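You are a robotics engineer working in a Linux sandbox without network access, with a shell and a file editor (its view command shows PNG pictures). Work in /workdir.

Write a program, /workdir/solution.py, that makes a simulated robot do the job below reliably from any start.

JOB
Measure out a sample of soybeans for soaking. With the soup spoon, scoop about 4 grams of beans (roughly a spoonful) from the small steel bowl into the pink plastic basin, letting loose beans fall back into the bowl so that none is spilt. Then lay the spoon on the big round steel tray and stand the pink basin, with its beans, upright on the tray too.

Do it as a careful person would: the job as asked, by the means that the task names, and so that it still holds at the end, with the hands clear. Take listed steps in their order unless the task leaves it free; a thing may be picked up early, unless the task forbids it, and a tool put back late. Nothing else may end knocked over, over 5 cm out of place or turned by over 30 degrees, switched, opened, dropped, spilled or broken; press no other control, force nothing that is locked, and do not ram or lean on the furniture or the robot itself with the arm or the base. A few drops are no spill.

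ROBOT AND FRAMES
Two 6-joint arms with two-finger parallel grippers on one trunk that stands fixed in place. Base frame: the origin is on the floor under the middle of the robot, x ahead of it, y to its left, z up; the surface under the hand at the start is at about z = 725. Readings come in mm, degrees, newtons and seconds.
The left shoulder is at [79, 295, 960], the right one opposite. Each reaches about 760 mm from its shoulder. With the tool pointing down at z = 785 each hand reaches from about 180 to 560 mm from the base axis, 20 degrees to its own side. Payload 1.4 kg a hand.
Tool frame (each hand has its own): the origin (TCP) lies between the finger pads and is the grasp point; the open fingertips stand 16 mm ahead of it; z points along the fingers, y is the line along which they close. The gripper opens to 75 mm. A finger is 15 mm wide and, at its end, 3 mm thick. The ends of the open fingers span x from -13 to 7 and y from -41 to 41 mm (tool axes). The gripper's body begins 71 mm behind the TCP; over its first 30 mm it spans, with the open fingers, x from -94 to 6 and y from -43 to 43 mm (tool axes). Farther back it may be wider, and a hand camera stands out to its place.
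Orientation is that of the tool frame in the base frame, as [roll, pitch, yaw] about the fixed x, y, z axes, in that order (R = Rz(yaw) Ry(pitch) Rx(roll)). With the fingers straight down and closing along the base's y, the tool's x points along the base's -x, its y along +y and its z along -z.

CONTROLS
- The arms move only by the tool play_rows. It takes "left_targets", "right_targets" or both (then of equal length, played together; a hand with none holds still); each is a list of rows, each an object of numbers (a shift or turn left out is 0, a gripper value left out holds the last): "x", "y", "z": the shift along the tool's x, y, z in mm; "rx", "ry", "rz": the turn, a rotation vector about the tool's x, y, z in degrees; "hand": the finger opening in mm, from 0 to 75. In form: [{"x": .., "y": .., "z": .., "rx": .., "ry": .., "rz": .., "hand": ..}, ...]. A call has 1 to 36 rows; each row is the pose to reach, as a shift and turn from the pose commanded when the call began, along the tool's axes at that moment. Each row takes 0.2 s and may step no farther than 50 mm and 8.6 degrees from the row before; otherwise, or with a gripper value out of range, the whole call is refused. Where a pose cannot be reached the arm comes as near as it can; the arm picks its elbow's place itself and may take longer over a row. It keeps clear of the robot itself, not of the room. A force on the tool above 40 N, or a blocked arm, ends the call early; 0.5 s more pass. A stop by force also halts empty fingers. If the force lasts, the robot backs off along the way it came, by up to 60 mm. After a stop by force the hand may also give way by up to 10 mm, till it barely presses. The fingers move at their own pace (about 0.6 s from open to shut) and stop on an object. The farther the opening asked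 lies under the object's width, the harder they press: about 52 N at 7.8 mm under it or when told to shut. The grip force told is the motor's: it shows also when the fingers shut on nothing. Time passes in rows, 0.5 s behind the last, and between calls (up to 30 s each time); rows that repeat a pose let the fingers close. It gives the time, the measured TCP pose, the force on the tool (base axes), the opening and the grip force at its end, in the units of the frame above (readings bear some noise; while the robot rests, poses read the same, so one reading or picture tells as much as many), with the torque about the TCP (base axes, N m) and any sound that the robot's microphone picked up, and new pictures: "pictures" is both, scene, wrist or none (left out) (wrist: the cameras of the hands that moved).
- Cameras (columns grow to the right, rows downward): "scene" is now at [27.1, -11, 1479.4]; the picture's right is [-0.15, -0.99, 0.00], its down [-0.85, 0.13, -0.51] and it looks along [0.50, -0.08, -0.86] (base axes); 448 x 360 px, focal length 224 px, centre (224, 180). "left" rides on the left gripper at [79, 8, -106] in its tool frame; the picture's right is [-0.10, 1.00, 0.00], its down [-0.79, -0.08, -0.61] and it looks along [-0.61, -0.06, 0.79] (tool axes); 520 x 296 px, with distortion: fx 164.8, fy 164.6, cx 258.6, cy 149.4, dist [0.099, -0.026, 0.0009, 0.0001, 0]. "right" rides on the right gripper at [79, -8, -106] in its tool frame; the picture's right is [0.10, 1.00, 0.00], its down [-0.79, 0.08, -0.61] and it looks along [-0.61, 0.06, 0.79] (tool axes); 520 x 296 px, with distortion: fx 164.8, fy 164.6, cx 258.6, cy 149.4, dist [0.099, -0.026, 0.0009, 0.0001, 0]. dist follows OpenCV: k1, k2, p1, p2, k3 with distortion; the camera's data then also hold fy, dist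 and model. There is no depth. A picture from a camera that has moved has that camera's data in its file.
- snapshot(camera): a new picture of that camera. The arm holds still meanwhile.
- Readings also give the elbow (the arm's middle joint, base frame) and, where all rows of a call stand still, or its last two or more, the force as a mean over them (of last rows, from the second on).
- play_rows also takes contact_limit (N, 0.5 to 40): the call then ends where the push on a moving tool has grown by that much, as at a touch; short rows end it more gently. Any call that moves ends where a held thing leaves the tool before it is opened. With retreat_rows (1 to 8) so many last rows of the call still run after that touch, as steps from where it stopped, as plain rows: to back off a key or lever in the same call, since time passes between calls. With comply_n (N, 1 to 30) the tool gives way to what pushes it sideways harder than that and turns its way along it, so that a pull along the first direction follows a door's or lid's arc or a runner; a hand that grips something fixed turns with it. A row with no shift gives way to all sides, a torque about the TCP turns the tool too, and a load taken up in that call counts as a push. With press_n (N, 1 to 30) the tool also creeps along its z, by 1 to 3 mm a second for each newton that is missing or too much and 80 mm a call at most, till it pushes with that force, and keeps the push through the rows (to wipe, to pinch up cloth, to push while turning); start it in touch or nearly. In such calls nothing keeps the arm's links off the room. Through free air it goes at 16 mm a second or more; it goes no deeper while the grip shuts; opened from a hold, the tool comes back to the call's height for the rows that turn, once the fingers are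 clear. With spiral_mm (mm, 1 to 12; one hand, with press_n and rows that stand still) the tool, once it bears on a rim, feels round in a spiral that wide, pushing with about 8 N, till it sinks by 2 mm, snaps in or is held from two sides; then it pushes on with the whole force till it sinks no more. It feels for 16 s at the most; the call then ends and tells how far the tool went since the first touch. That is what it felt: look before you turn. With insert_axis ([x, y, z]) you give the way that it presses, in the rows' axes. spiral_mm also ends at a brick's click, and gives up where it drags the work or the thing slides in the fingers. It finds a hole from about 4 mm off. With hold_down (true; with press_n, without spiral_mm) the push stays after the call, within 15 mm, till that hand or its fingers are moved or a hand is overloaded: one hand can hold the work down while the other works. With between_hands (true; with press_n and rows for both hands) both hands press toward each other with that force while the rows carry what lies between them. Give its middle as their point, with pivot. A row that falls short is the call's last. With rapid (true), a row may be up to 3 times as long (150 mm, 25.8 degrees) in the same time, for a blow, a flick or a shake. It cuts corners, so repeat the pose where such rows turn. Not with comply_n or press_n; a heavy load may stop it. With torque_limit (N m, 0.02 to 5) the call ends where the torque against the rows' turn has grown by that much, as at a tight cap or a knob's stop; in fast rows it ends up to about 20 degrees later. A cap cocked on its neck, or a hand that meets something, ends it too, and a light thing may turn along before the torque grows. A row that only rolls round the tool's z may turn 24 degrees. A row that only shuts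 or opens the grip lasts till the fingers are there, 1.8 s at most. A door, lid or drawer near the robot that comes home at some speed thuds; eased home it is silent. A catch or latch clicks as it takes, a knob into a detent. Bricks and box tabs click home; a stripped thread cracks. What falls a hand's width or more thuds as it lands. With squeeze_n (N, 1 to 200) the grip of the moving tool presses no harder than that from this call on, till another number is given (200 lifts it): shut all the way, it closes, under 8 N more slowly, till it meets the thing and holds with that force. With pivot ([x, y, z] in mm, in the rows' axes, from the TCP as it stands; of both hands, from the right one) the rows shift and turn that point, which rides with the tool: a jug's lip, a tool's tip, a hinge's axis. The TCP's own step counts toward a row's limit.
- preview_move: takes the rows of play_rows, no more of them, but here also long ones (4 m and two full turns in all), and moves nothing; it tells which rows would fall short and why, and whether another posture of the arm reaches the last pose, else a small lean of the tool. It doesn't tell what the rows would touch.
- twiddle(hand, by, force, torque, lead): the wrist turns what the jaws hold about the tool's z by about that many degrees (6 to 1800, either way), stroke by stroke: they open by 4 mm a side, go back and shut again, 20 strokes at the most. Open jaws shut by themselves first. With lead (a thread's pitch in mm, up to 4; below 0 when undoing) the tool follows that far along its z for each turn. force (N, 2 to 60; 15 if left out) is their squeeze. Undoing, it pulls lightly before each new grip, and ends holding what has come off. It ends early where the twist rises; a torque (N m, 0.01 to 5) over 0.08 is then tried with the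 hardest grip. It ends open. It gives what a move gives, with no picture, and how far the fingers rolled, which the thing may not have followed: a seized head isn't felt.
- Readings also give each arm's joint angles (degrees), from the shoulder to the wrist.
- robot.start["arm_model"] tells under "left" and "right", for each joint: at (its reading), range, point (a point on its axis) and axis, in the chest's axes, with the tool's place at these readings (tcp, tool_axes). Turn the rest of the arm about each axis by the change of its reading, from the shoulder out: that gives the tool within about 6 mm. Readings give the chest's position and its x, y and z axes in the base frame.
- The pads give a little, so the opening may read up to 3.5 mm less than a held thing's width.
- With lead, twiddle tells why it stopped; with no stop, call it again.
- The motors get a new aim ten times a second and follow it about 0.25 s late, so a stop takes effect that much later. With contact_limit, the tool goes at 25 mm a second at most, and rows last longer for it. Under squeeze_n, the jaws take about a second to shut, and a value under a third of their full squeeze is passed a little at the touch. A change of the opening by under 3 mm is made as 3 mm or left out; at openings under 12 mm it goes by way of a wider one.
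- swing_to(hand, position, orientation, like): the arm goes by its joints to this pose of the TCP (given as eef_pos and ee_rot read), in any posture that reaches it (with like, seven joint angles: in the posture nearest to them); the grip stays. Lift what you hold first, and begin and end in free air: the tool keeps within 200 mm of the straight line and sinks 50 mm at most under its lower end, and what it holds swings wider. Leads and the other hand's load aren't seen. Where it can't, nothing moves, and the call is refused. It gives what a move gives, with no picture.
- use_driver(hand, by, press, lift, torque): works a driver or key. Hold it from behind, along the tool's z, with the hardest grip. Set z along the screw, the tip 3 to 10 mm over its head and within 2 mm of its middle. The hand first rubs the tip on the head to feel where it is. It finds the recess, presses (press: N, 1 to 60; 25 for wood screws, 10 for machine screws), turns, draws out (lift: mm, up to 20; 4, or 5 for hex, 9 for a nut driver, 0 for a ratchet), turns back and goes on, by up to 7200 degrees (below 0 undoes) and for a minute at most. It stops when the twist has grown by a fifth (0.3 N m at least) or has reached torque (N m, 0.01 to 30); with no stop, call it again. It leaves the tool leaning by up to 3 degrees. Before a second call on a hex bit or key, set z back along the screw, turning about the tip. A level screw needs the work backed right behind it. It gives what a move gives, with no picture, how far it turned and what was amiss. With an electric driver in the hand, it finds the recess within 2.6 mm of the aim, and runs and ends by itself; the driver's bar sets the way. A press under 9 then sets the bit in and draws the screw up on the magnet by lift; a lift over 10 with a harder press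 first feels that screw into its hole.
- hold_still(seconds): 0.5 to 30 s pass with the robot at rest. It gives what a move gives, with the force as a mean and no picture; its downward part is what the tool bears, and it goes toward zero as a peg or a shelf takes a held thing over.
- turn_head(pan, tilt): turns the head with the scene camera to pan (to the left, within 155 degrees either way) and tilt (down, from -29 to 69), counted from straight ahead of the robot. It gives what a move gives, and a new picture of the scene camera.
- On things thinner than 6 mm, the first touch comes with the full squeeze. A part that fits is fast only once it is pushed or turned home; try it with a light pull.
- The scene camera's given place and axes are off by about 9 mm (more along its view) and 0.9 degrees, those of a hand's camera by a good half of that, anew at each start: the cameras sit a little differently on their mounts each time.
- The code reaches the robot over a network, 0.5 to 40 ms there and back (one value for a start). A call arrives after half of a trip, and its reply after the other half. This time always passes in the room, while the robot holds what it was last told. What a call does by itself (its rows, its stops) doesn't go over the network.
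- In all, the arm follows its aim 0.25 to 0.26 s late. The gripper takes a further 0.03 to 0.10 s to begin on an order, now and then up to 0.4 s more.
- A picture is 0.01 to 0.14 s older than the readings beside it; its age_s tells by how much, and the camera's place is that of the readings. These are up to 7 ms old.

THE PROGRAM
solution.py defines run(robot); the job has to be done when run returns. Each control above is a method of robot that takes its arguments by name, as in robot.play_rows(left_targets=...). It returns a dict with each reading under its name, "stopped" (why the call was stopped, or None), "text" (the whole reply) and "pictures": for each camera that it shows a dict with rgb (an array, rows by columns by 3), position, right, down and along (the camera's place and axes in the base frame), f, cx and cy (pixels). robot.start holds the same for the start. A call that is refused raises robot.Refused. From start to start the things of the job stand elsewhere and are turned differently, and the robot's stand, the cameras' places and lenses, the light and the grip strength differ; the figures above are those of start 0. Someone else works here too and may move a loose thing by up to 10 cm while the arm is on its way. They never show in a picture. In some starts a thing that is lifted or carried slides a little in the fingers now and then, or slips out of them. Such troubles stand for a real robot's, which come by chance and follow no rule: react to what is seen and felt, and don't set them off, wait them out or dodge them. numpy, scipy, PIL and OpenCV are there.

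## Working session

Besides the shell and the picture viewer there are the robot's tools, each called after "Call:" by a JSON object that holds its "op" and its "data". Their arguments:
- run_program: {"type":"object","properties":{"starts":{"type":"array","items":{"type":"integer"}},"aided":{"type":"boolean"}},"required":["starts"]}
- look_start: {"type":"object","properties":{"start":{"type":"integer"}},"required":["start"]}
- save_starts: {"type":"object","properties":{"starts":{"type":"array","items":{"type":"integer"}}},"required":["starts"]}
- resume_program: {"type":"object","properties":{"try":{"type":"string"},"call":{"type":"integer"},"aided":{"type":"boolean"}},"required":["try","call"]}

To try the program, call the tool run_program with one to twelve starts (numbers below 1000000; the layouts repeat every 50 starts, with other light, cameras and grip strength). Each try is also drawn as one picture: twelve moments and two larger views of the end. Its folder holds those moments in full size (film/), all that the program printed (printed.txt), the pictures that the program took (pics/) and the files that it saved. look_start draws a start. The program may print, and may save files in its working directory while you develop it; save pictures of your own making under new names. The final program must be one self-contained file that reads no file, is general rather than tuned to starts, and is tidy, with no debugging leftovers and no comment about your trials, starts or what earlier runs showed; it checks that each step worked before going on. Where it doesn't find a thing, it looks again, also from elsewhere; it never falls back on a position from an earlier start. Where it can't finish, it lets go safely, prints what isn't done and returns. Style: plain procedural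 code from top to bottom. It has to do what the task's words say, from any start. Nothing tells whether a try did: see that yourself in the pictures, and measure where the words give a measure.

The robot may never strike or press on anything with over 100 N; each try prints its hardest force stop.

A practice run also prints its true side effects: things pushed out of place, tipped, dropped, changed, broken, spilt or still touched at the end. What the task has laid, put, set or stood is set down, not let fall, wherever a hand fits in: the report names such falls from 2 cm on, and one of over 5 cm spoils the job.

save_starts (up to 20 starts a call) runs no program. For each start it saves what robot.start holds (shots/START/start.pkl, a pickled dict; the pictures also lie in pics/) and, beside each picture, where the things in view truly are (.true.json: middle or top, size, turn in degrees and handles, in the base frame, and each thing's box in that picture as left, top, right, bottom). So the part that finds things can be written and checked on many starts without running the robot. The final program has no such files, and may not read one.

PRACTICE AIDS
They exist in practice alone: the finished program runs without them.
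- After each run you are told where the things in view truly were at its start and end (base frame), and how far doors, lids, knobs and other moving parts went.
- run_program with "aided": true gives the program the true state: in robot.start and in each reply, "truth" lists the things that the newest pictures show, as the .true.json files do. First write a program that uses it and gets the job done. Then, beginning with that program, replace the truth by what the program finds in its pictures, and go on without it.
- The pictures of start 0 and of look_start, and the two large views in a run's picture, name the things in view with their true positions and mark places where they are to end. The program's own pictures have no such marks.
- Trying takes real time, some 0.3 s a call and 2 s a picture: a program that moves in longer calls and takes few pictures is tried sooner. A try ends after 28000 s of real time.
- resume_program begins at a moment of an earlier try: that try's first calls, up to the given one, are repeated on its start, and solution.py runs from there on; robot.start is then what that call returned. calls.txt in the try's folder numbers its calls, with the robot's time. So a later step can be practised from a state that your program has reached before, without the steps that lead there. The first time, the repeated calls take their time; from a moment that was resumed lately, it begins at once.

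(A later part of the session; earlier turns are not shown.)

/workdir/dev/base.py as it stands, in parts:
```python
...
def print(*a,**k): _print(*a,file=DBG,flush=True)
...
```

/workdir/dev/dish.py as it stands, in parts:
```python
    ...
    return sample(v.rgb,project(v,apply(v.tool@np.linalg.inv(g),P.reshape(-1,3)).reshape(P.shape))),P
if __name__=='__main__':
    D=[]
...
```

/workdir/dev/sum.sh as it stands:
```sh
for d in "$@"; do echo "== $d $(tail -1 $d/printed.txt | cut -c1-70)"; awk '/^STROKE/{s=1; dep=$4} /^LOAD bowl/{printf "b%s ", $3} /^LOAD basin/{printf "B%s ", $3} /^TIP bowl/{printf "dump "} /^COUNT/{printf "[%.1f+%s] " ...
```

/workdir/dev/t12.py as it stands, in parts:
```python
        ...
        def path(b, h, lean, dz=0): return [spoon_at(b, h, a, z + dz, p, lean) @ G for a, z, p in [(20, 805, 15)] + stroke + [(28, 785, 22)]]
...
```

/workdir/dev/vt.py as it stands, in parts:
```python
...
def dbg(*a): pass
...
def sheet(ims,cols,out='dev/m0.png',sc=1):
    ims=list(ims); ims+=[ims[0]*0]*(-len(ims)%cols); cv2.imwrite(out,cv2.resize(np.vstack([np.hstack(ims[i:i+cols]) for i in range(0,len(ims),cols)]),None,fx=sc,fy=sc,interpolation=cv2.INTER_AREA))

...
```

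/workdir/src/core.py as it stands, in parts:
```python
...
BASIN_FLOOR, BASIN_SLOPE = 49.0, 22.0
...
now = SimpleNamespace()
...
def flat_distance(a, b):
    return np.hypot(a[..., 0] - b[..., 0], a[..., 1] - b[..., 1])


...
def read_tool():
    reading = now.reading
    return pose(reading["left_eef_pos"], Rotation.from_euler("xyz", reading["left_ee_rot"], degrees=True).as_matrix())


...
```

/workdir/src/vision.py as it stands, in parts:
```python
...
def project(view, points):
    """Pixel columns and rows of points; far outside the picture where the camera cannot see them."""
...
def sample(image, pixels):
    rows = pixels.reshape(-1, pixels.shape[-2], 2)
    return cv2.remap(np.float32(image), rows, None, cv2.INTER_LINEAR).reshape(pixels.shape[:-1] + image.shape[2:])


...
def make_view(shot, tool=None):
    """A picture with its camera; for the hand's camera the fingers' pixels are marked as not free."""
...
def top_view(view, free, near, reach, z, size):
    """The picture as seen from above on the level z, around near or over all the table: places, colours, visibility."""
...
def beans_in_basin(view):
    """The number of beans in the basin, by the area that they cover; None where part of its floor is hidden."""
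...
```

View /workdir/dev/m0.png

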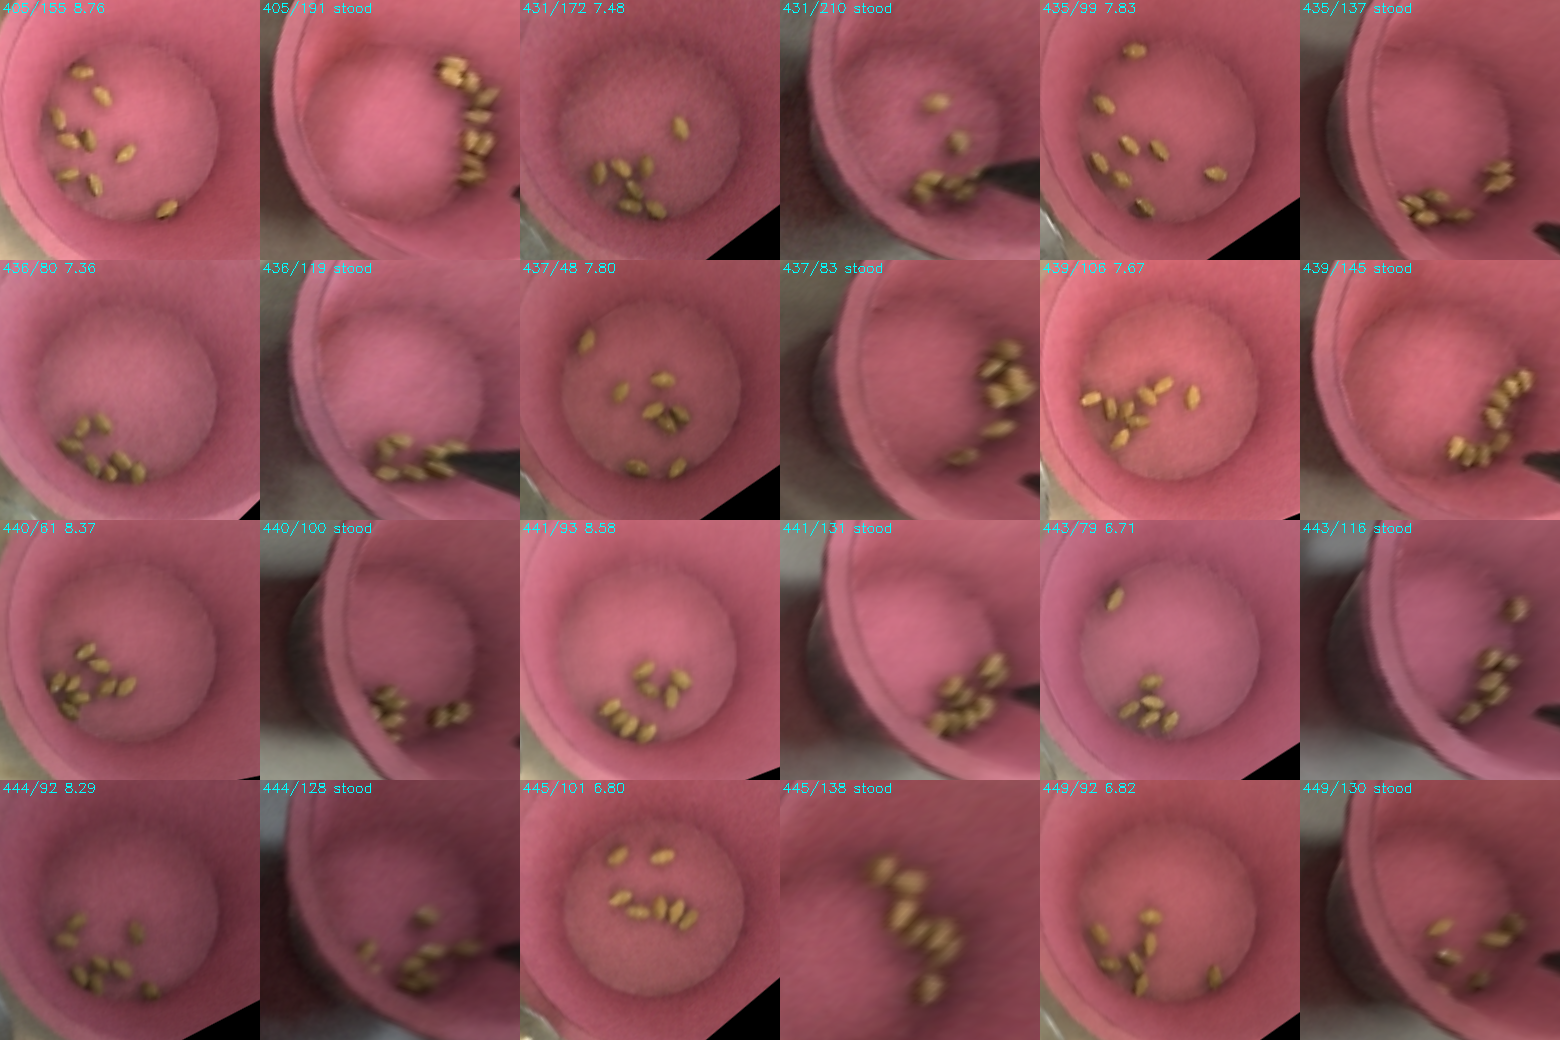

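```bash
cd /workdir && cat dev/vt.py; ls -d runs/* | sed 's/_.*//' | sort | uniq -c | tr '\n' ' '; python3 - <<'E'
import pickle
L=pickle.load(open('/workdir/runs/037_start443/log.pkl','rb'))
for t in L[80][2].get('truth',[]) or L[79][2].get('truth',[]): print(t)
E
```

```text
import pickle,json,glob,sys,time
exec(open('src/core.py').read()); 
exec(open('src/vision.py').read())
np.set_printoptions(precision=1, suppress=True, linewidth=170)
def dbg(*a): pass
NAMES=dict(bowl="steel bowl", basin="plastic basin", tray="round tray")
def shots(s):
    st=pickle.load(open(f'shots/{s}/start.pkl','rb')); T={}
    for c in ('scene','left','right'):
        for t in json.load(open(f'shots/{s}/pics/000_{c}.true.json'))['things']: T[t['name']]=t
    return st,T
def logged(run,tags=None):
    L=pickle.load(open(run+'/log.pkl','rb')); T={}
    for i,(tag,_,r) in enumerate(L):
        T.update({t['name']:t for t in r.get('truth',[])})
        if 'left_eef_pos' in r: now.reading=r
        if i and 'left' in r.get('pictures',{}) and (tags is None or tag in tags):
            yield i,tag,make_view(r['pictures']['left'],read_tool()),dict(T)
def draw(view,outs,label=''):
    im=(view.rgb[...,::-1]*255).astype(np.uint8).copy(); im[~view.free]=im[~view.free]//2+np.uint8([60,0,0]); im=cv2.resize(im,None,fx=2,fy=2,interpolation=cv2.INTER_CUBIC)
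    for o in outs:
        for u,v in project(view,o[:,0] if o.ndim==3 else o): cv2.circle(im,(int(2*u+1),int(2*v+1)),1,(0,255,0),-1)
    cv2.putText(im,label,(3,15),0,.5,(0,255,255),1); return im
def sheet(ims,cols,out='dev/m0.png',sc=1):
    ims=list(ims); ims+=[ims[0]*0]*(-len(ims)%cols); cv2.imwrite(out,cv2.resize(np.vstack([np.hstack(ims[i:i+cols]) for i in range(0,len(ims),cols)]),None,fx=sc,fy=sc,interpolation=cv2.INTER_AREA))

def places(T): now.places={k:np.array([*T[n]['centre'][:2],725.]) for k,n in NAMES.items()}
def scene(run):
    L=pickle.load(open(run+'/log.pkl','rb')); T={}
    for _,_,r in L: T.update({t['name']:t for t in r.get('truth',[])})
    return make_view([r for _,_,r in L[1:] if 'scene' in r.get('pictures',{})][0]['pictures']['scene']),T
def f2(x): return ' '.join(f'{a:.2f}' for a in x)
def serr(P,T):
    s=T['soup spoon']; h=s['yaw']-90
    return '--' if P is None else str(np.r_[rz(-h)@(P[:3,3]-[*s['centre'][:2],s['centre'][2]-6]),wrap(bearing(P[:3,0])-h)])

CAMAX=np.array([[-0.10,1.0,0.0],[-0.79,-0.08,-0.61],[-0.61,-0.06,0.79]]).T
u_,_,vt_=np.linalg.svd(CAMAX); CAMAX=u_@vt_
def pic(path,opening=34):
    "view from a saved picture and its json"
    s=json.load(open(path[:-4]+'.json')); s['rgb']=cv2.imread(path)[...,::-1].copy(); tool=None
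    if 'left' in path:
        R=np.array([s['right'],s['down'],s['along']]).T@CAMAX.T; tool=pose(np.array(s['position'])-R@CAMERA,R)
        now.reading={'left_grip_width':opening}
    return make_view(s,tool)
      1 runs/002       1 runs/005       1 runs/006       1 runs/007       1 runs/008       1 runs/009       3 runs/010       1 runs/011       1 runs/012       6 runs/013       1 runs/014       6 runs/015       4 runs/016       6 runs/017       1 runs/018       1 runs/019      12 runs/020       6 runs/021       1 runs/022       1 runs/023       6 runs/024       2 runs/025       2 runs/026      12 runs/027       4 runs/028       6 runs/029       6 runs/030      12 runs/031       4 runs/032      12 runs/033      10 runs/034      10 runs/035       6 runs/036      12 runs/037 {'name': 'soup spoon', 'centre': [451.0, -97.0, 818.0], 'size': [40.0, 135.0, 13.0], 'yaw': 102.0, 'tilt': 4, 'foot_top_z': [808.0, 829.0]}
{'name': 'steel bowl', 'centre': [470.0, 100.0, 755.0], 'size': [120.0, 120.0, 61.0], 'yaw': 90.0, 'tilt': 0, 'foot_top_z': [725.0, 786.0]}
{'name': 'plastic basin', 'centre': [592.0, 303.0, 751.0], 'size': [140.0, 140.0, 51.0], 'yaw': -91.0, 'tilt': 0, 'foot_top_z': [725.0, 776.0]}
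{'name': 'round tray', 'centre': [410.0, -128.0, 735.0], 'size': [340.0, 340.0, 20.0], 'yaw': 90.0, 'tilt': 0, 'foot_top_z': [725.0, 745.0]}
{'name': 'tea cup', 'centre': [452.0, -569.0, 781.0], 'size': [60.0, 60.0, 45.0], 'yaw': 90.0, 'tilt': 0, 'foot_top_z': [759.0, 804.0]}
{'name': 'tea cup', 'centre': [458.0, -645.0, 781.0], 'size': [60.0, 60.0, 45.0], 'yaw': 90.0, 'tilt': 0, 'foot_top_z': [759.0, 804.0]}
{'name': 'tea cup', 'centre': [523.0, -648.0, 781.0], 'size': [60.0, 60.0, 45.0], 'yaw': 90.0, 'tilt': 0, 'foot_top_z': [759.0, 804.0]}
{'name': 'tea tray', 'centre': [565.0, -500.0, 742.0], 'size': [390.0, 320.0, 34.0], 'yaw': 87.0, 'tilt': 0, 'foot_top_z': [725.0, 759.0]}
{'name': 'teapot lid', 'centre': [618.0, -616.0, 888.0], 'size': [86.0, 86.0, 40.0], 'yaw': -120.0, 'tilt': 0, 'foot_top_z': [868.0, 908.0], 'handles': [[618.0, -616.0, 904.0]]}
```

```bash
cd /workdir && cat > dev/c1.py <<'E'
# collect all counting views as rectified crops
exec(open('/workdir/dev/vt.py').read())
import re
D=[]
for run in sorted(glob.glob('runs/02[4-9]_*')+glob.glob('runs/03[0127]_*')):
    try: L=pickle.load(open(run+'/log.pkl','rb')); txt=open(run+'/dbg.txt').read().split('\n')
    except Exception as e: continue
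    want={}; last=0
    for l in txt:
        m=re.match(r'\[(\d+)\]',l)
        if m: last=int(m.group(1))
        if (l.startswith('COUNT') or l.startswith('RECOUNT')) and 'None' not in l: want[last]=(l.split()[0],float(l.split()[1]))
    for i,(kind,val) in want.items():
        r=L[i][2]
        if 'left' not in r.get('pictures',{}) or i+1>=len(L): continue
        for j in range(i,-1,-1):
            if 'left_eef_pos' in L[j][2]: now.reading=L[j][2]; break
        D.append(dict(run=run[5:],i=i,kind=kind,val=val,shot=r['pictures']['left'],tool=read_tool(),reading={'left_grip_width':now.reading['left_grip_width']},centre=L[i+1][1]['basin']))
pickle.dump(D,open('dev/counts.pkl','wb')); print(len(D), sum(d['kind']=='RECOUNT' for d in D), sum(d['val']>0.5 for d in D))
E
python3 -W ignore dev/c1.py
```

```text
333 15 293
```

```bash
cd /workdir && cat > dev/c2.py <<'E'
exec(open('/workdir/dev/vt.py').read())
D=[d for d in pickle.load(open('dev/counts.pkl','rb')) if d['val']>0.5]
def getview(d):
    now.reading=d['reading']; now.places={'basin':d['centre']}
    return make_view(d['shot'],d['tool'])
def crop(v,c,size=0.5,r=60):
    cells,lab,seen=top_view(v,v.free,c,r,c[2]+6,size)
    return cells,sample(v.rgb,project(v,cells)),seen
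if __name__=='__main__':
    ims=[]
    big=[d for d in D if d['val']>5.5]
    print(len(big))
    for k,d in enumerate(big[int(sys.argv[1]):int(sys.argv[1])+24]):
        v=getview(d); cells,rgb,seen=crop(v,d['centre'],0.45,58)
        im=(rgb[...,::-1]*255).astype(np.uint8)[:256,:256].copy()
        cv2.putText(im,f"{k+int(sys.argv[1])} {d['kind'][0]} {beans_in_basin(v) or 0:.1f}",(2,12),0,.45,(255,255,0),1); ims.append(im)
    sheet(ims,6)
E
python3 -W ignore dev/c2.py 0
```

```text
226
```

View /workdir/dev/m0.png

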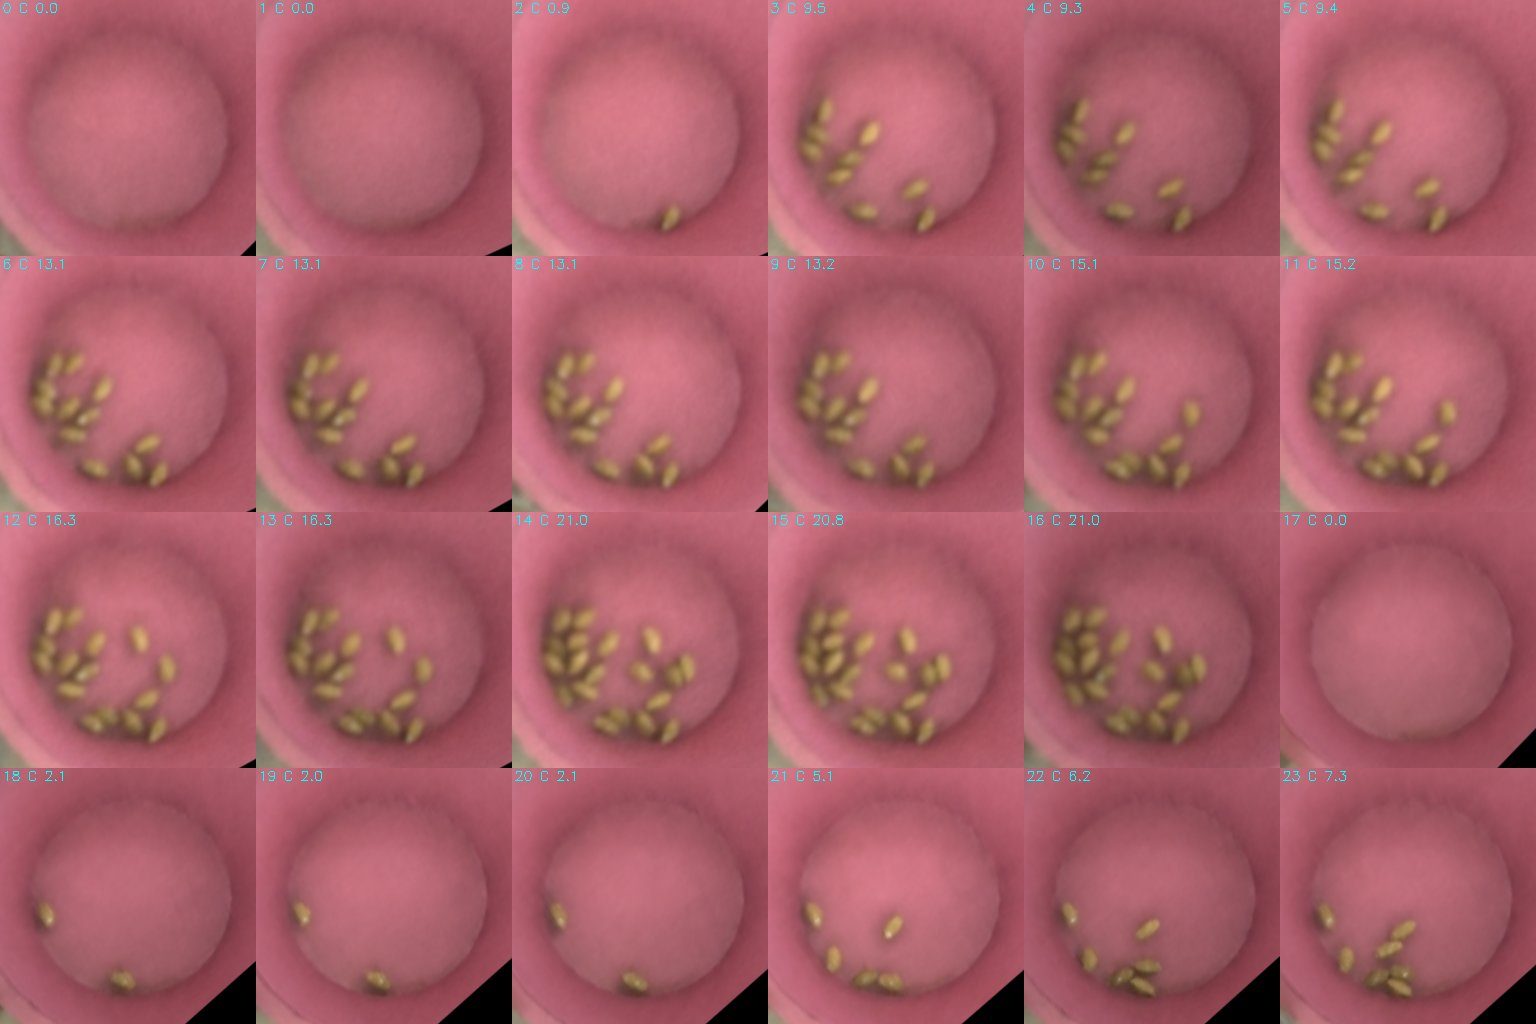

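```bash
cd /workdir && cat > dev/c3.py <<'E'
__name__='x'
exec(open('/workdir/dev/c2.py').read())
import os
if not os.path.exists('dev/crops.pkl'):
    out=[]
    for d in pickle.load(open('dev/counts.pkl','rb')):
        v=getview(d); a=beans_in_basin(v)
        if a is None or a<0.5 or a>11: continue
        cells,rgb,seen=crop(v,d['centre'],0.7,62)
        out.append(dict(run=d['run'],i=d['i'],kind=d['kind'],area=a,rgb=rgb,seen=seen,floor=flat_distance(cells,d['centre'])<BASIN_FLOOR+7,dist=np.linalg.norm(v.position-d['centre']),slant=flat_distance(v.position,d['centre'])))
    pickle.dump(out,open('dev/crops.pkl','wb'))
C=pickle.load(open('dev/crops.pkl','rb'))
def analyse(c,s1=0.8,s2=3.5,md=4.5,thr=0.25):
    size=0.7
    red,green,blue=np.moveaxis(c['rgb'],-1,0); floor=c['floor']
    yellow=(green-blue)/(red+0.02); share=(yellow-np.median(yellow[floor]))/0.45
    sm=ndimage.gaussian_filter(share,1.5)
    beans=ndimage.binary_dilation(sm>0.35,iterations=4)&floor&c['seen']
    shine=share*green
    dog=ndimage.gaussian_filter(shine,s1/size)-ndimage.gaussian_filter(shine,s2/size)
    r=int(md/size); yy,xx=np.mgrid[-r:r+1,-r:r+1]
    pk=(dog==ndimage.maximum_filter(dog,footprint=np.hypot(xx,yy)<=md/size))&(sm>0.5)&beans&(dog>thr*np.median(dog[(dog==ndimage.maximum_filter(dog,9))&(sm>0.5)&beans]))
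    return share,beans,np.argwhere(pk)
if len(sys.argv)>1:
    print(len(C))
    A=np.array([c['area'] for c in C]); P=np.array([len(analyse(c)[2]) for c in C])
    print('agree',np.mean(np.round(A)==P),'ratio',np.percentile(A/P,[5,25,50,75,95]).round(2).tolist())
    bad=[k for k in range(len(C)) if abs(A[k]-P[k])>0.45]; print(len(bad))
    ims=[]
    for k in bad[int(sys.argv[1]):][:24]:
        c=C[k]; im=cv2.resize((c['rgb'][...,::-1]*255).astype(np.uint8),(260,260),interpolation=cv2.INTER_CUBIC); sc=260/c['rgb'].shape[0]
        for y,x in analyse(c)[2]: cv2.circle(im,(int(x*sc+.5),int(y*sc+.5)),1,(255,0,0),-1)
        cv2.putText(im,f"{k} {c['kind'][0]} a{A[k]:.1f} p{P[k]}",(2,14),0,.5,(255,255,0),1); ims.append(im)
    sheet(ims,6)
E
python3 -W ignore dev/c3.py 0
```

```text
221
agree 0.832579185520362 ratio [0.9, 0.95, 1.0, 1.04, 1.13]
44
```

View /workdir/dev/m0.png

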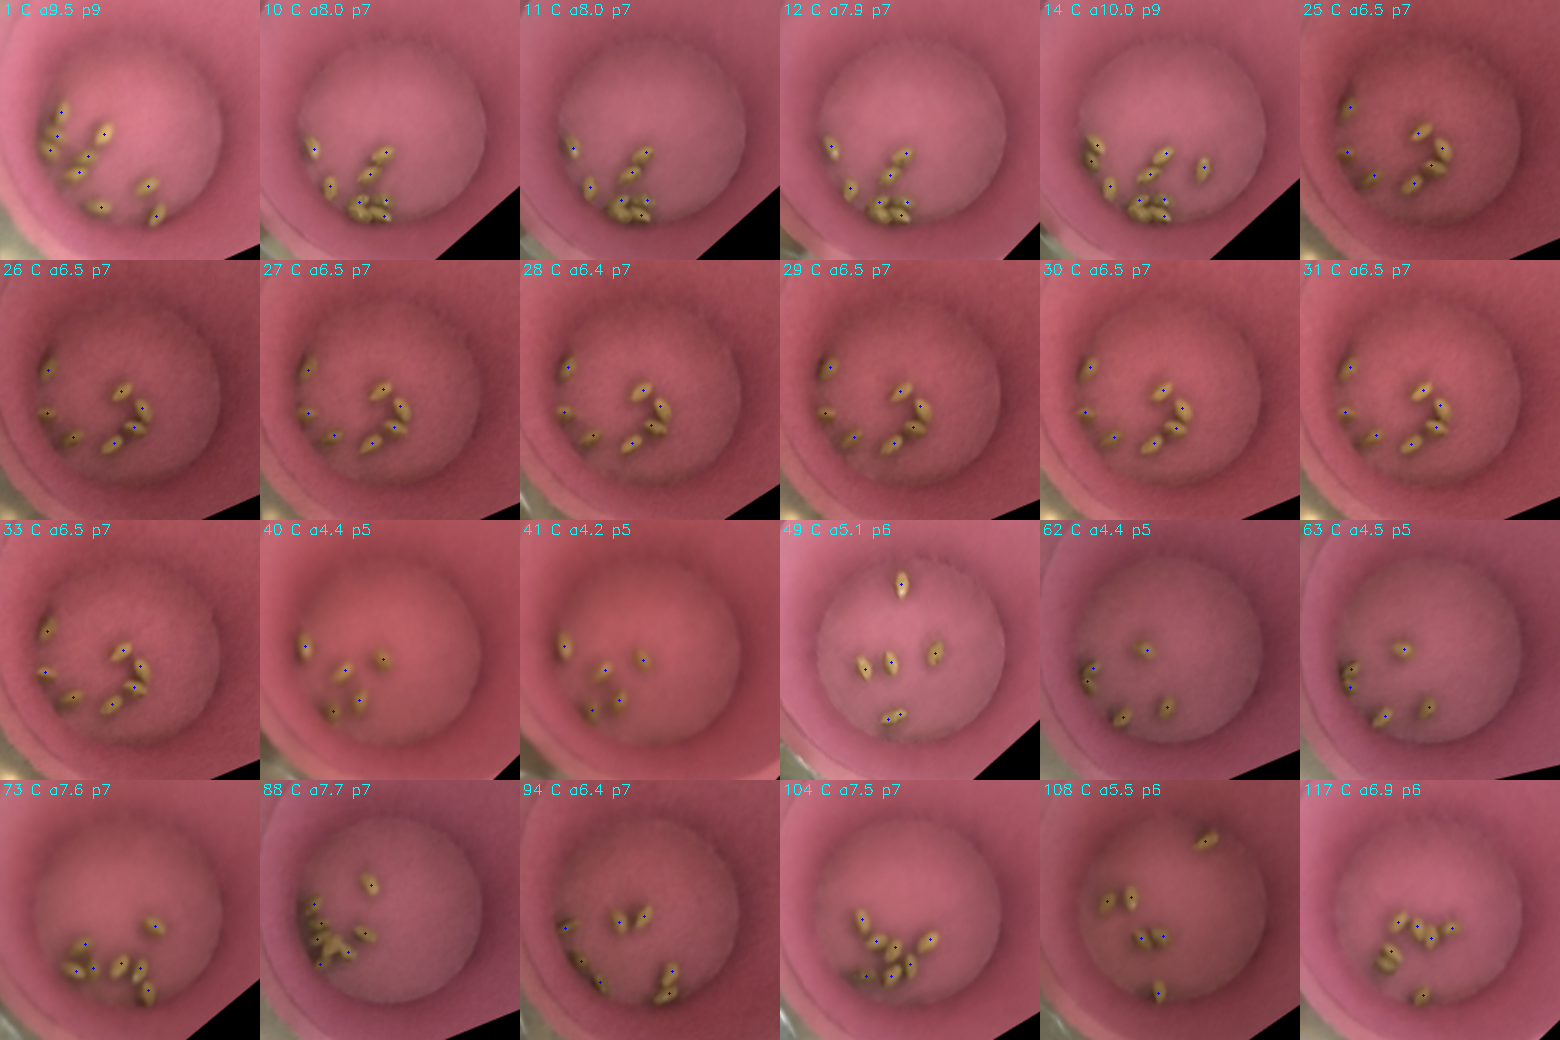

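```bash
cd /workdir && python3 -W ignore dev/c3.py 24
```

```text
221
agree 0.832579185520362 ratio [0.9, 0.95, 1.0, 1.04, 1.13]
44
```

View /workdir/dev/m0.png

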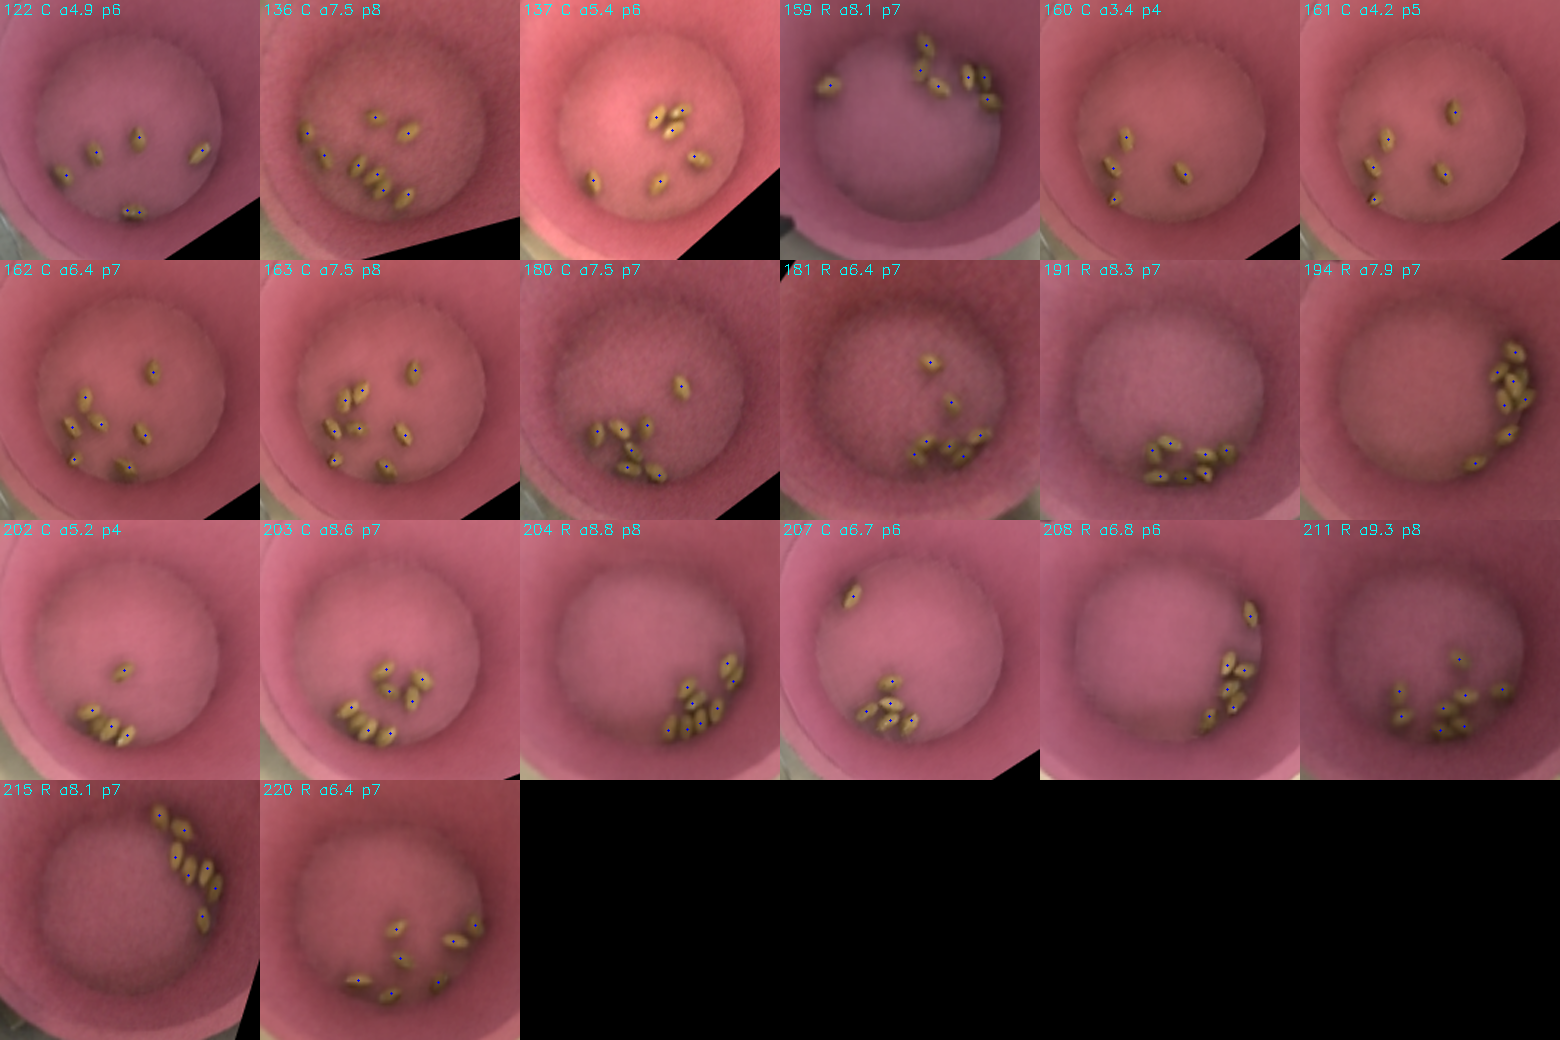

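```bash
cd /workdir && cat > dev/c4.py <<'E'
import sys; sys.argv=sys.argv[:1]
exec(open('/workdir/dev/c3.py').read())
lab={1:9,10:8,11:8,12:8,14:10,25:7,26:7,27:7,28:7,29:7,30:7,31:7,33:7,40:5,41:5,49:5,62:5,63:5,73:7,88:8,94:7,104:7,108:6,117:7,122:5,136:8,137:6,159:7,160:4,161:5,162:7,163:8,180:7,181:7,191:7,194:8,202:5,203:8,204:8,207:6,208:6,211:8,215:7,220:7}
A=np.array([c['area'] for c in C]); P=np.array([len(analyse(c)[2]) for c in C])
N=np.array([lab.get(k,P[k]) for k in range(len(C))],float)
cosv=np.array([np.sqrt(1-(c['slant']/c['dist'])**2) for c in C]); R=np.array([c['kind']=='RECOUNT' for c in C])
def rep(name,E):
    m=N>=3; E=E/np.median((E/N)[m]); r=(E/N)[m]
    print(f"{name:28s} sd {r.std():.3f} min {r.min():.2f} max {r.max():.2f} wrong {np.sum(np.round(E)!=N)} (recount {np.sum((np.round(E)!=N)&R)}) withpeaks {np.sum(np.round(0.55*E+0.45*P)!=N)}"); return E
if __name__!='lib':
  rep('area',A); rep('area*cos',A*cosv); print('peaks wrong',np.sum(P!=N), np.percentile(cosv,[0,50,100]).round(2).tolist())
  size=0.7
  for kind in ('gb/r','log','g/(r+b)','g/r'):
    F=[]
    for c in C:
        red,green,blue=np.moveaxis(c['rgb']+0.02,-1,0); floor=c['floor']
        y={'gb/r':(green-blue)/red,'log':np.log(green/blue),'g/(r+b)':green/(red+blue+green),'g/r':green/red}[kind]
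        y=y-np.median(y[floor]); _,beans,_=analyse(c); sm=ndimage.gaussian_filter(y,1.0)
        top=np.percentile(sm[beans],92)
        F.append([y[beans].sum(),y[beans].sum()/top,(sm[beans]>0.5*top).sum(),(sm[beans]>0.35*top).sum(),y[beans].sum()/np.sqrt(top)])
    F=np.array(F,float)
    for j,n in enumerate(('sum','sum/top','half','third','sum/sqrt')):
        rep(kind+' '+n,F[:,j]); rep(kind+' '+n+' cos',F[:,j]*cosv**0.6)
E
python3 -W ignore dev/c4.py
```

```text
area                         sd 0.058 min 0.83 max 1.18 wrong 27 (recount 8) withpeaks 5
area*cos                     sd 0.061 min 0.83 max 1.24 wrong 35 (recount 9) withpeaks 5
peaks wrong 11 [0.87, 0.93, 1.0]
gb/r sum                     sd 0.058 min 0.83 max 1.18 wrong 27 (recount 8) withpeaks 5
gb/r sum cos                 sd 0.059 min 0.83 max 1.22 wrong 32 (recount 9) withpeaks 5
gb/r sum/top                 sd 0.045 min 0.91 max 1.12 wrong 21 (recount 4) withpeaks 9
gb/r sum/top cos             sd 0.045 min 0.91 max 1.15 wrong 21 (recount 5) withpeaks 9
gb/r half                    sd 0.060 min 0.88 max 1.22 wrong 36 (recount 8) withpeaks 13
gb/r half cos                sd 0.062 min 0.88 max 1.19 wrong 41 (recount 13) withpeaks 16
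gb/r third                   sd 0.059 min 0.90 max 1.16 wrong 33 (recount 5) withpeaks 12
gb/r third cos               sd 0.060 min 0.90 max 1.19 wrong 33 (recount 6) withpeaks 11
gb/r sum/sqrt                sd 0.044 min 0.88 max 1.14 wrong 10 (recount 5) withpeaks 10
gb/r sum/sqrt cos            sd 0.045 min 0.88 max 1.17 wrong 11 (recount 6) withpeaks 8
log sum                      sd 0.047 min 0.88 max 1.21 wrong 17 (recount 9) withpeaks 9
log sum cos                  sd 0.049 min 0.88 max 1.20 wrong 19 (recount 11) withpeaks 10
log sum/top                  sd 0.045 min 0.91 max 1.12 wrong 19 (recount 4) withpeaks 8
log sum/top cos              sd 0.045 min 0.91 max 1.14 wrong 18 (recount 4) withpeaks 9
log half                     sd 0.058 min 0.88 max 1.20 wrong 37 (recount 7) withpeaks 13
log half cos                 sd 0.060 min 0.89 max 1.17 wrong 43 (recount 13) withpeaks 14
log third                    sd 0.060 min 0.90 max 1.17 wrong 36 (recount 5) withpeaks 13
log third cos                sd 0.060 min 0.90 max 1.17 wrong 35 (recount 6) withpeaks 11
log sum/sqrt                 sd 0.041 min 0.90 max 1.16 wrong 11 (recount 4) withpeaks 9
log sum/sqrt cos             sd 0.042 min 0.90 max 1.17 wrong 9 (recount 4) withpeaks 9
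g/(r+b) sum                  sd 0.052 min 0.86 max 1.17 wrong 20 (recount 3) withpeaks 4
g/(r+b) sum cos              sd 0.052 min 0.86 max 1.17 wrong 21 (recount 4) withpeaks 3
g/(r+b) sum/top              sd 0.051 min 0.88 max 1.16 wrong 27 (recount 5) withpeaks 10
g/(r+b) sum/top cos          sd 0.050 min 0.90 max 1.16 wrong 26 (recount 4) withpeaks 9
g/(r+b) half                 sd 0.065 min 0.84 max 1.21 wrong 35 (recount 5) withpeaks 14
g/(r+b) half cos             sd 0.066 min 0.84 max 1.21 wrong 38 (recount 8) withpeaks 12
g/(r+b) third                sd 0.074 min 0.89 max 1.25 wrong 43 (recount 6) withpeaks 23
g/(r+b) third cos            sd 0.074 min 0.89 max 1.25 wrong 39 (recount 4) withpeaks 23
g/(r+b) sum/sqrt             sd 0.048 min 0.88 max 1.17 wrong 19 (recount 4) withpeaks 9
g/(r+b) sum/sqrt cos         sd 0.047 min 0.89 max 1.17 wrong 18 (recount 3) withpeaks 8
g/r sum                      sd 0.083 min 0.74 max 1.18 wrong 55 (recount 10) withpeaks 17
g/r sum cos                  sd 0.082 min 0.76 max 1.18 wrong 54 (recount 10) withpeaks 16
g/r sum/top                  sd 0.065 min 0.77 max 1.18 wrong 34 (recount 7) withpeaks 16
g/r sum/top cos              sd 0.064 min 0.79 max 1.19 wrong 34 (recount 7) withpeaks 14
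g/r half                     sd 0.079 min 0.79 max 1.26 wrong 46 (recount 6) withpeaks 17
g/r half cos                 sd 0.079 min 0.80 max 1.26 wrong 47 (recount 7) withpeaks 15
g/r third                    sd 0.109 min 0.78 max 1.36 wrong 63 (recount 9) withpeaks 30
g/r third cos                sd 0.109 min 0.81 max 1.37 wrong 61 (recount 7) withpeaks 31
g/r sum/sqrt                 sd 0.071 min 0.77 max 1.18 wrong 34 (recount 8) withpeaks 14
g/r sum/sqrt cos             sd 0.069 min 0.79 max 1.19 wrong 34 (recount 8) withpeaks 10
```

```bash
cd /workdir && cat > dev/c5.py <<'E'
import sys; sys.argv=sys.argv[:1]
src=open('/workdir/dev/c4.py').read().replace("if __name__!='lib':","if 0:")
exec(src)
import re
true={(c['run'],c['i']):N[k] for k,c in enumerate(C)}
rows=[]
for run in sorted(glob.glob('runs/03[0127]_*')):
    last=0; cnt=0; cling=0; b=B=None
    for l in open(run+'/dbg.txt').read().split('\n'):
        m=re.match(r'\[(\d+)\]',l)
        if m: last=int(m.group(1))
        if l.startswith('LOAD bowl'):
            if dump: cling=float(l.split()[2]); dump=False
            else: b=float(l.split()[2])
        if l.startswith('TIP bowl'): dump=True
        if l.startswith('STROKE'): dump=False
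        if l.startswith('LOAD basin'): B=float(l.split()[2])
        if l.startswith('COUNT') and 'None' not in l:
            n=true.get((run[5:],last),0 if float(l.split()[1])<0.5 else None)
            if B is not None and n is not None and cnt is not None: rows.append((b,B,cling,float(l.split()[2]),n-cnt))
            cnt=n; cling=float(l.split()[2]); B=None
rows=np.array(rows); print(len(rows))
for n in range(0,9):
    m=rows[:,4]==n
    print(n,' '.join(f"{r[0]-r[2]/2:.1f}/{r[1]-r[2]/2:.1f}"+('c' if r[2]>0.4 else '') for r in rows[m][np.argsort(rows[m][:,0])]))
E
python3 -W ignore dev/c5.py
```

```text
115
0 1.7/0.9c 1.9/1.1c 1.7/0.8c
1 0.8/0.5 0.8/0.8 1.0/0.9 1.0/1.1 1.1/1.1 1.1/1.0 1.1/0.8 1.1/1.1 1.1/1.2 1.2/1.0 1.2/1.0 1.2/1.0 1.2/1.0 1.2/0.9 1.2/0.9 1.2/1.2 1.2/1.3 1.3/1.0 1.2/1.1 1.3/1.2 1.3/1.1 1.4/1.3 1.4/1.2 1.4/1.1 1.4/1.1 1.4/1.0 1.3/1.2 1.4/1.0 1.4/1.1 1.4/1.3 1.5/1.1 1.4/0.9 1.5/1.3 1.5/1.3 1.6/0.9 1.6/0.8 1.7/1.1 1.5/1.3c 2.5/2.4 2.1/1.5c 2.2/2.2c 2.1/1.8c 2.1/2.1c 2.3/1.9c 2.9/2.7 2.6/1.7c 2.6/2.7c 3.0/2.2c
2 1.8/2.0 2.1/2.6 2.1/1.7 2.1/1.7 2.2/1.2 2.3/1.9 2.4/2.2 2.4/2.0 2.4/2.3 2.4/2.2 2.4/2.3 2.4/2.6 2.4/2.4 2.5/2.5 2.5/2.1 2.5/2.2 2.6/2.5 2.6/2.4 2.6/2.2 2.7/2.2 2.8/2.5 2.8/2.8 2.9/2.8 2.9/2.6 3.2/2.4 3.1/2.8c 3.1/2.6c 3.8/3.5 3.3/3.3c 3.5/3.4c 4.2/3.6c
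3 2.9/3.3 3.0/2.8 3.3/2.9 3.3/2.7 3.4/2.8 3.4/2.8 3.6/3.0 3.8/3.6 3.9/2.7 4.0/3.4 4.1/3.3 4.2/3.5 4.3/3.7 4.5/3.1 5.8/4.5c
4 3.6/3.8 4.1/4.1 4.2/3.9 4.3/4.2 5.1/4.6 5.1/4.6 5.2/4.5 5.5/4.7 5.6/4.6 5.4/5.0c 5.8/5.5c
5 5.4/4.7 6.4/6.4
6 6.2/6.0 6.9/6.1 4.0/2.9c 7.2/7.1
7 
8 7.8/7.4
```

```bash
cd /workdir && grep -n -A75 "^FINAL" runs/037_start445/dbg.txt | grep -v "want" | cut -c1-150 | tail -n +18; echo ....; grep -A200 "^PINCH" runs/037_start445/dbg.txt | grep -v "want" | cut -c1-150 | tail -n +12 | head -70
```

```text
293-[111] play_rows lay t=219.6 p=[342.7, -205.2, 833.9] F=[1.6, -1.4, -3.5] w=29.8
295-[112] play_rows hover t=227.4 p=[272.0, -206.1, 928.4] F=[3.7, -12.1, 1.7] w=33.8
296-[113] play_rows hover t=228.3 p=[269.7, -201.6, 882.7] F=[0.0, -0.3, 1.0] w=33.8
298-[114] snapshot hover t=None p=None F=None w=None
299-   round tray [ 348.4 -235.3  741.5] 0.30 0.68 0.43
300-   round bowl [403.7  18.1 706.4] 0.06 0.59 0.18
301-   spoon [ 315.2 -253.6  756.1 -122.8] 0.61
302-PINCH 0 1 0 20
303-[115] play_rows hover t=237.5 p=[472.5, 237.0, 847.5] F=[6.7, -0.4, -0.9] w=43.9
304-[116] play_rows hover t=238.2 p=[473.5, 249.9, 846.8] F=[4.1, -0.2, -0.5] w=43.9
306-[117] snapshot at basin t=None p=None F=None w=None
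307-   round basin [577.4 255.9 745.3] 0.48 0.65 0.79
308-PINCH 0 1 0 20
309-[118] play_rows at basin t=239.1 p=[489.0, 264.6, 854.7] F=[-7.1, -0.8, -0.1] w=43.9
311-[119] play_rows near basin t=240.0 p=[500.5, 262.7, 821.1] F=[-5.4, -0.3, 0.8] w=43.9
313-[120] snapshot near basin t=None p=None F=None w=None
314-   round bowl [395.9 155.  724. ] 0.00 0.02 0.22
315-   round basin [573.5 254.4 741. ] 0.47 0.60 0.82
316-[121] play_rows near basin t=241.3 p=[492.5, 264.0, 839.5] F=[4.0, -1.2, -0.1] w=43.9
318-[122] play_rows pinch t=243.4 p=[513.6, 259.3, 774.8] F=[-4.5, 0.7, 1.8] w=43.9
320-[123] play_rows pinch t=244.7 p=[532.8, 255.7, 790.6] F=[-3.4, -0.2, 4.2] w=9.9
321-[124] play_rows pinch t=246.4 p=[511.9, 259.4, 816.5] F=[-1.9, 0.6, -3.2] w=9.7
323-[125] snapshot basin lifted t=None p=None F=None w=None
324-   grip [-1.5 -2.5 -5.9] [ 3.8 -8.2  9.7] 0.74 0.57
325-   round bowl [425.3 130.2 724.7] 0.00 0.03 0.10
326-ROUTE [[570.0, 264.0, 795.0], [581.0, 141.0, 795.0], [562.0, 11.0, 795.0], [509.0, -117.0, 795.0], [423.0, -235.0, 795.0]]
327-[126] play_rows carry t=249.3 p=[523.4, 111.4, 848.8] F=[-5.5, 2.1, -0.2] w=9.7
329-[127] snapshot carry t=None p=None F=None w=None
330-   grip [-1.8 -0.4  2. ] [-1.4 -1.9  0.1] 0.79 0.56
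331-   round bowl [435.   43.8 718.8] 0.26 0.62 0.41
332-[128] play_rows carry t=251.8 p=[478.3, -47.1, 851.0] F=[-7.3, 5.5, -1.0] w=9.7
334-[129] snapshot carry t=None p=None F=None w=None
335-   grip [-1.6 -1.1 -0.7] [-0.5 -0.4 -1. ] 0.79 0.58
336-   round tray [ 377.6 -206.   738.6] 0.07 0.48 0.26
337-   round bowl [432.   34.5 712.2] 0.55 0.61 0.96
338-[130] play_rows carry t=255.4 p=[381.7, -192.5, 852.4] F=[-8.8, 11.4, -1.1] w=9.7
340-[131] snapshot carry t=None p=None F=None w=None
341-   grip [-0.1 -0.3 -0.1] [-0.2 -0.6 -0.5] 0.78 0.58
342-   round tray [ 371.2 -228.9  738.8] 0.15 0.54 0.26
343-[132] play_rows stand t=257.0 p=[374.6, -185.6, 816.7] F=[3.6, -3.8, -1.2] w=9.7
345-[133] play_rows stand t=257.9 p=[374.2, -187.9, 809.6] F=[-1.5, 2.7, 2.8] w=9.7
....
[121] play_rows near basin t=241.3 p=[492.5, 264.0, 839.5] F=[4.0, -1.2, -0.1] w=43.9
[122] play_rows pinch t=243.4 p=[513.6, 259.3, 774.8] F=[-4.5, 0.7, 1.8] w=43.9
[123] play_rows pinch t=244.7 p=[532.8, 255.7, 790.6] F=[-3.4, -0.2, 4.2] w=9.9
[124] play_rows pinch t=246.4 p=[511.9, 259.4, 816.5] F=[-1.9, 0.6, -3.2] w=9.7
[125] snapshot basin lifted t=None p=None F=None w=None
   grip [-1.5 -2.5 -5.9] [ 3.8 -8.2  9.7] 0.74 0.57
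   round bowl [425.3 130.2 724.7] 0.00 0.03 0.10
ROUTE [[570.0, 264.0, 795.0], [581.0, 141.0, 795.0], [562.0, 11.0, 795.0], [509.0, -117.0, 795.0], [423.0, -235.0, 795.0]]
[126] play_rows carry t=249.3 p=[523.4, 111.4, 848.8] F=[-5.5, 2.1, -0.2] w=9.7
[127] snapshot carry t=None p=None F=None w=None
   grip [-1.8 -0.4  2. ] [-1.4 -1.9  0.1] 0.79 0.56
   round bowl [435.   43.8 718.8] 0.26 0.62 0.41
[128] play_rows carry t=251.8 p=[478.3, -47.1, 851.0] F=[-7.3, 5.5, -1.0] w=9.7
[129] snapshot carry t=None p=None F=None w=None
   grip [-1.6 -1.1 -0.7] [-0.5 -0.4 -1. ] 0.79 0.58
   round tray [ 377.6 -206.   738.6] 0.07 0.48 0.26
   round bowl [432.   34.5 712.2] 0.55 0.61 0.96
[130] play_rows carry t=255.4 p=[381.7, -192.5, 852.4] F=[-8.8, 11.4, -1.1] w=9.7
[131] snapshot carry t=None p=None F=None w=None
   grip [-0.1 -0.3 -0.1] [-0.2 -0.6 -0.5] 0.78 0.58
   round tray [ 371.2 -228.9  738.8] 0.15 0.54 0.26
[132] play_rows stand t=257.0 p=[374.6, -185.6, 816.7] F=[3.6, -3.8, -1.2] w=9.7
[133] play_rows stand t=257.9 p=[374.2, -187.9, 809.6] F=[-1.5, 2.7, 2.8] w=9.7
[134] play_rows stand t=259.2 p=[374.7, -188.2, 799.2] F=[-1.6, 3.0, 3.3] w=9.7
[135] play_rows stand t=260.1 p=[378.5, -194.3, 797.2] F=[-1.0, 2.2, 1.6] w=9.7
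[136] play_rows stand t=261.4 p=[378.2, -192.7, 793.5] F=[0.4, 0.8, 2.0] w=33.6
[137] play_rows stand t=263.5 p=[346.2, -151.6, 856.6] F=[4.4, -6.7, -0.8] w=33.6
[138] snapshot stood t=None p=None F=None w=None
   round tray [ 370.6 -209.3  723.5] 0.12 0.32 0.44
   round basin [ 507.9 -294.7  731.8] 0.37 0.52 0.81
RECOVER there is no room to take the basin
[139] play_rows recover t=264.8 p=[346.6, -152.7, 888.2] F=[-0.5, 1.3, -3.4] w=33.6
[140] play_rows survey t=270.1 p=[249.5, 479.4, 959.6] F=[5.6, 4.3, 1.5] w=33.6
[141] snapshot survey t=None p=None F=None w=None
   round tray [ 355.6 -167.4  725. ] 0.80 0.79 1.00
   round bowl [415.5  65.  725. ] 0.78 0.78 1.00
   round basin [ 422.3 -200.9  725. ] 0.93 0.87 1.00
[142] play_rows hover t=277.2 p=[258.7, -218.2, 888.0] F=[-2.0, 7.2, -0.5] w=33.6
[143] snapshot hover t=None p=None F=None w=None
   round tray [ 349.2 -235.2  738. ] 0.28 0.66 0.43
   round basin [ 409.4 -252.8  744.6] 0.35 0.73 0.38
   spoon [ 316.  -254.5  754.  -122.5] 0.67
[144] play_rows recount t=280.6 p=[353.1, -199.1, 845.8] F=[0.6, -2.0, 3.3] w=59.7
[145] snapshot recount t=None p=None F=None w=None
   round basin [ 416.2 -240.3  760.7] 0.37 0.72 0.62
RECOUNT 8.118136 6.80363
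[146] play_rows survey t=287.4 p=[249.2, 479.2, 960.1] F=[3.8, 3.8, 1.5] w=59.7
[147] snapshot survey t=None p=None F=None w=None
   round tray [ 355.9 -167.4  725. ] 0.80 0.79 1.00
   round bowl [415.7  65.  725. ] 0.78 0.78 1.00
   round basin [ 422.3 -200.9  725. ] 0.93 0.87 1.00
```

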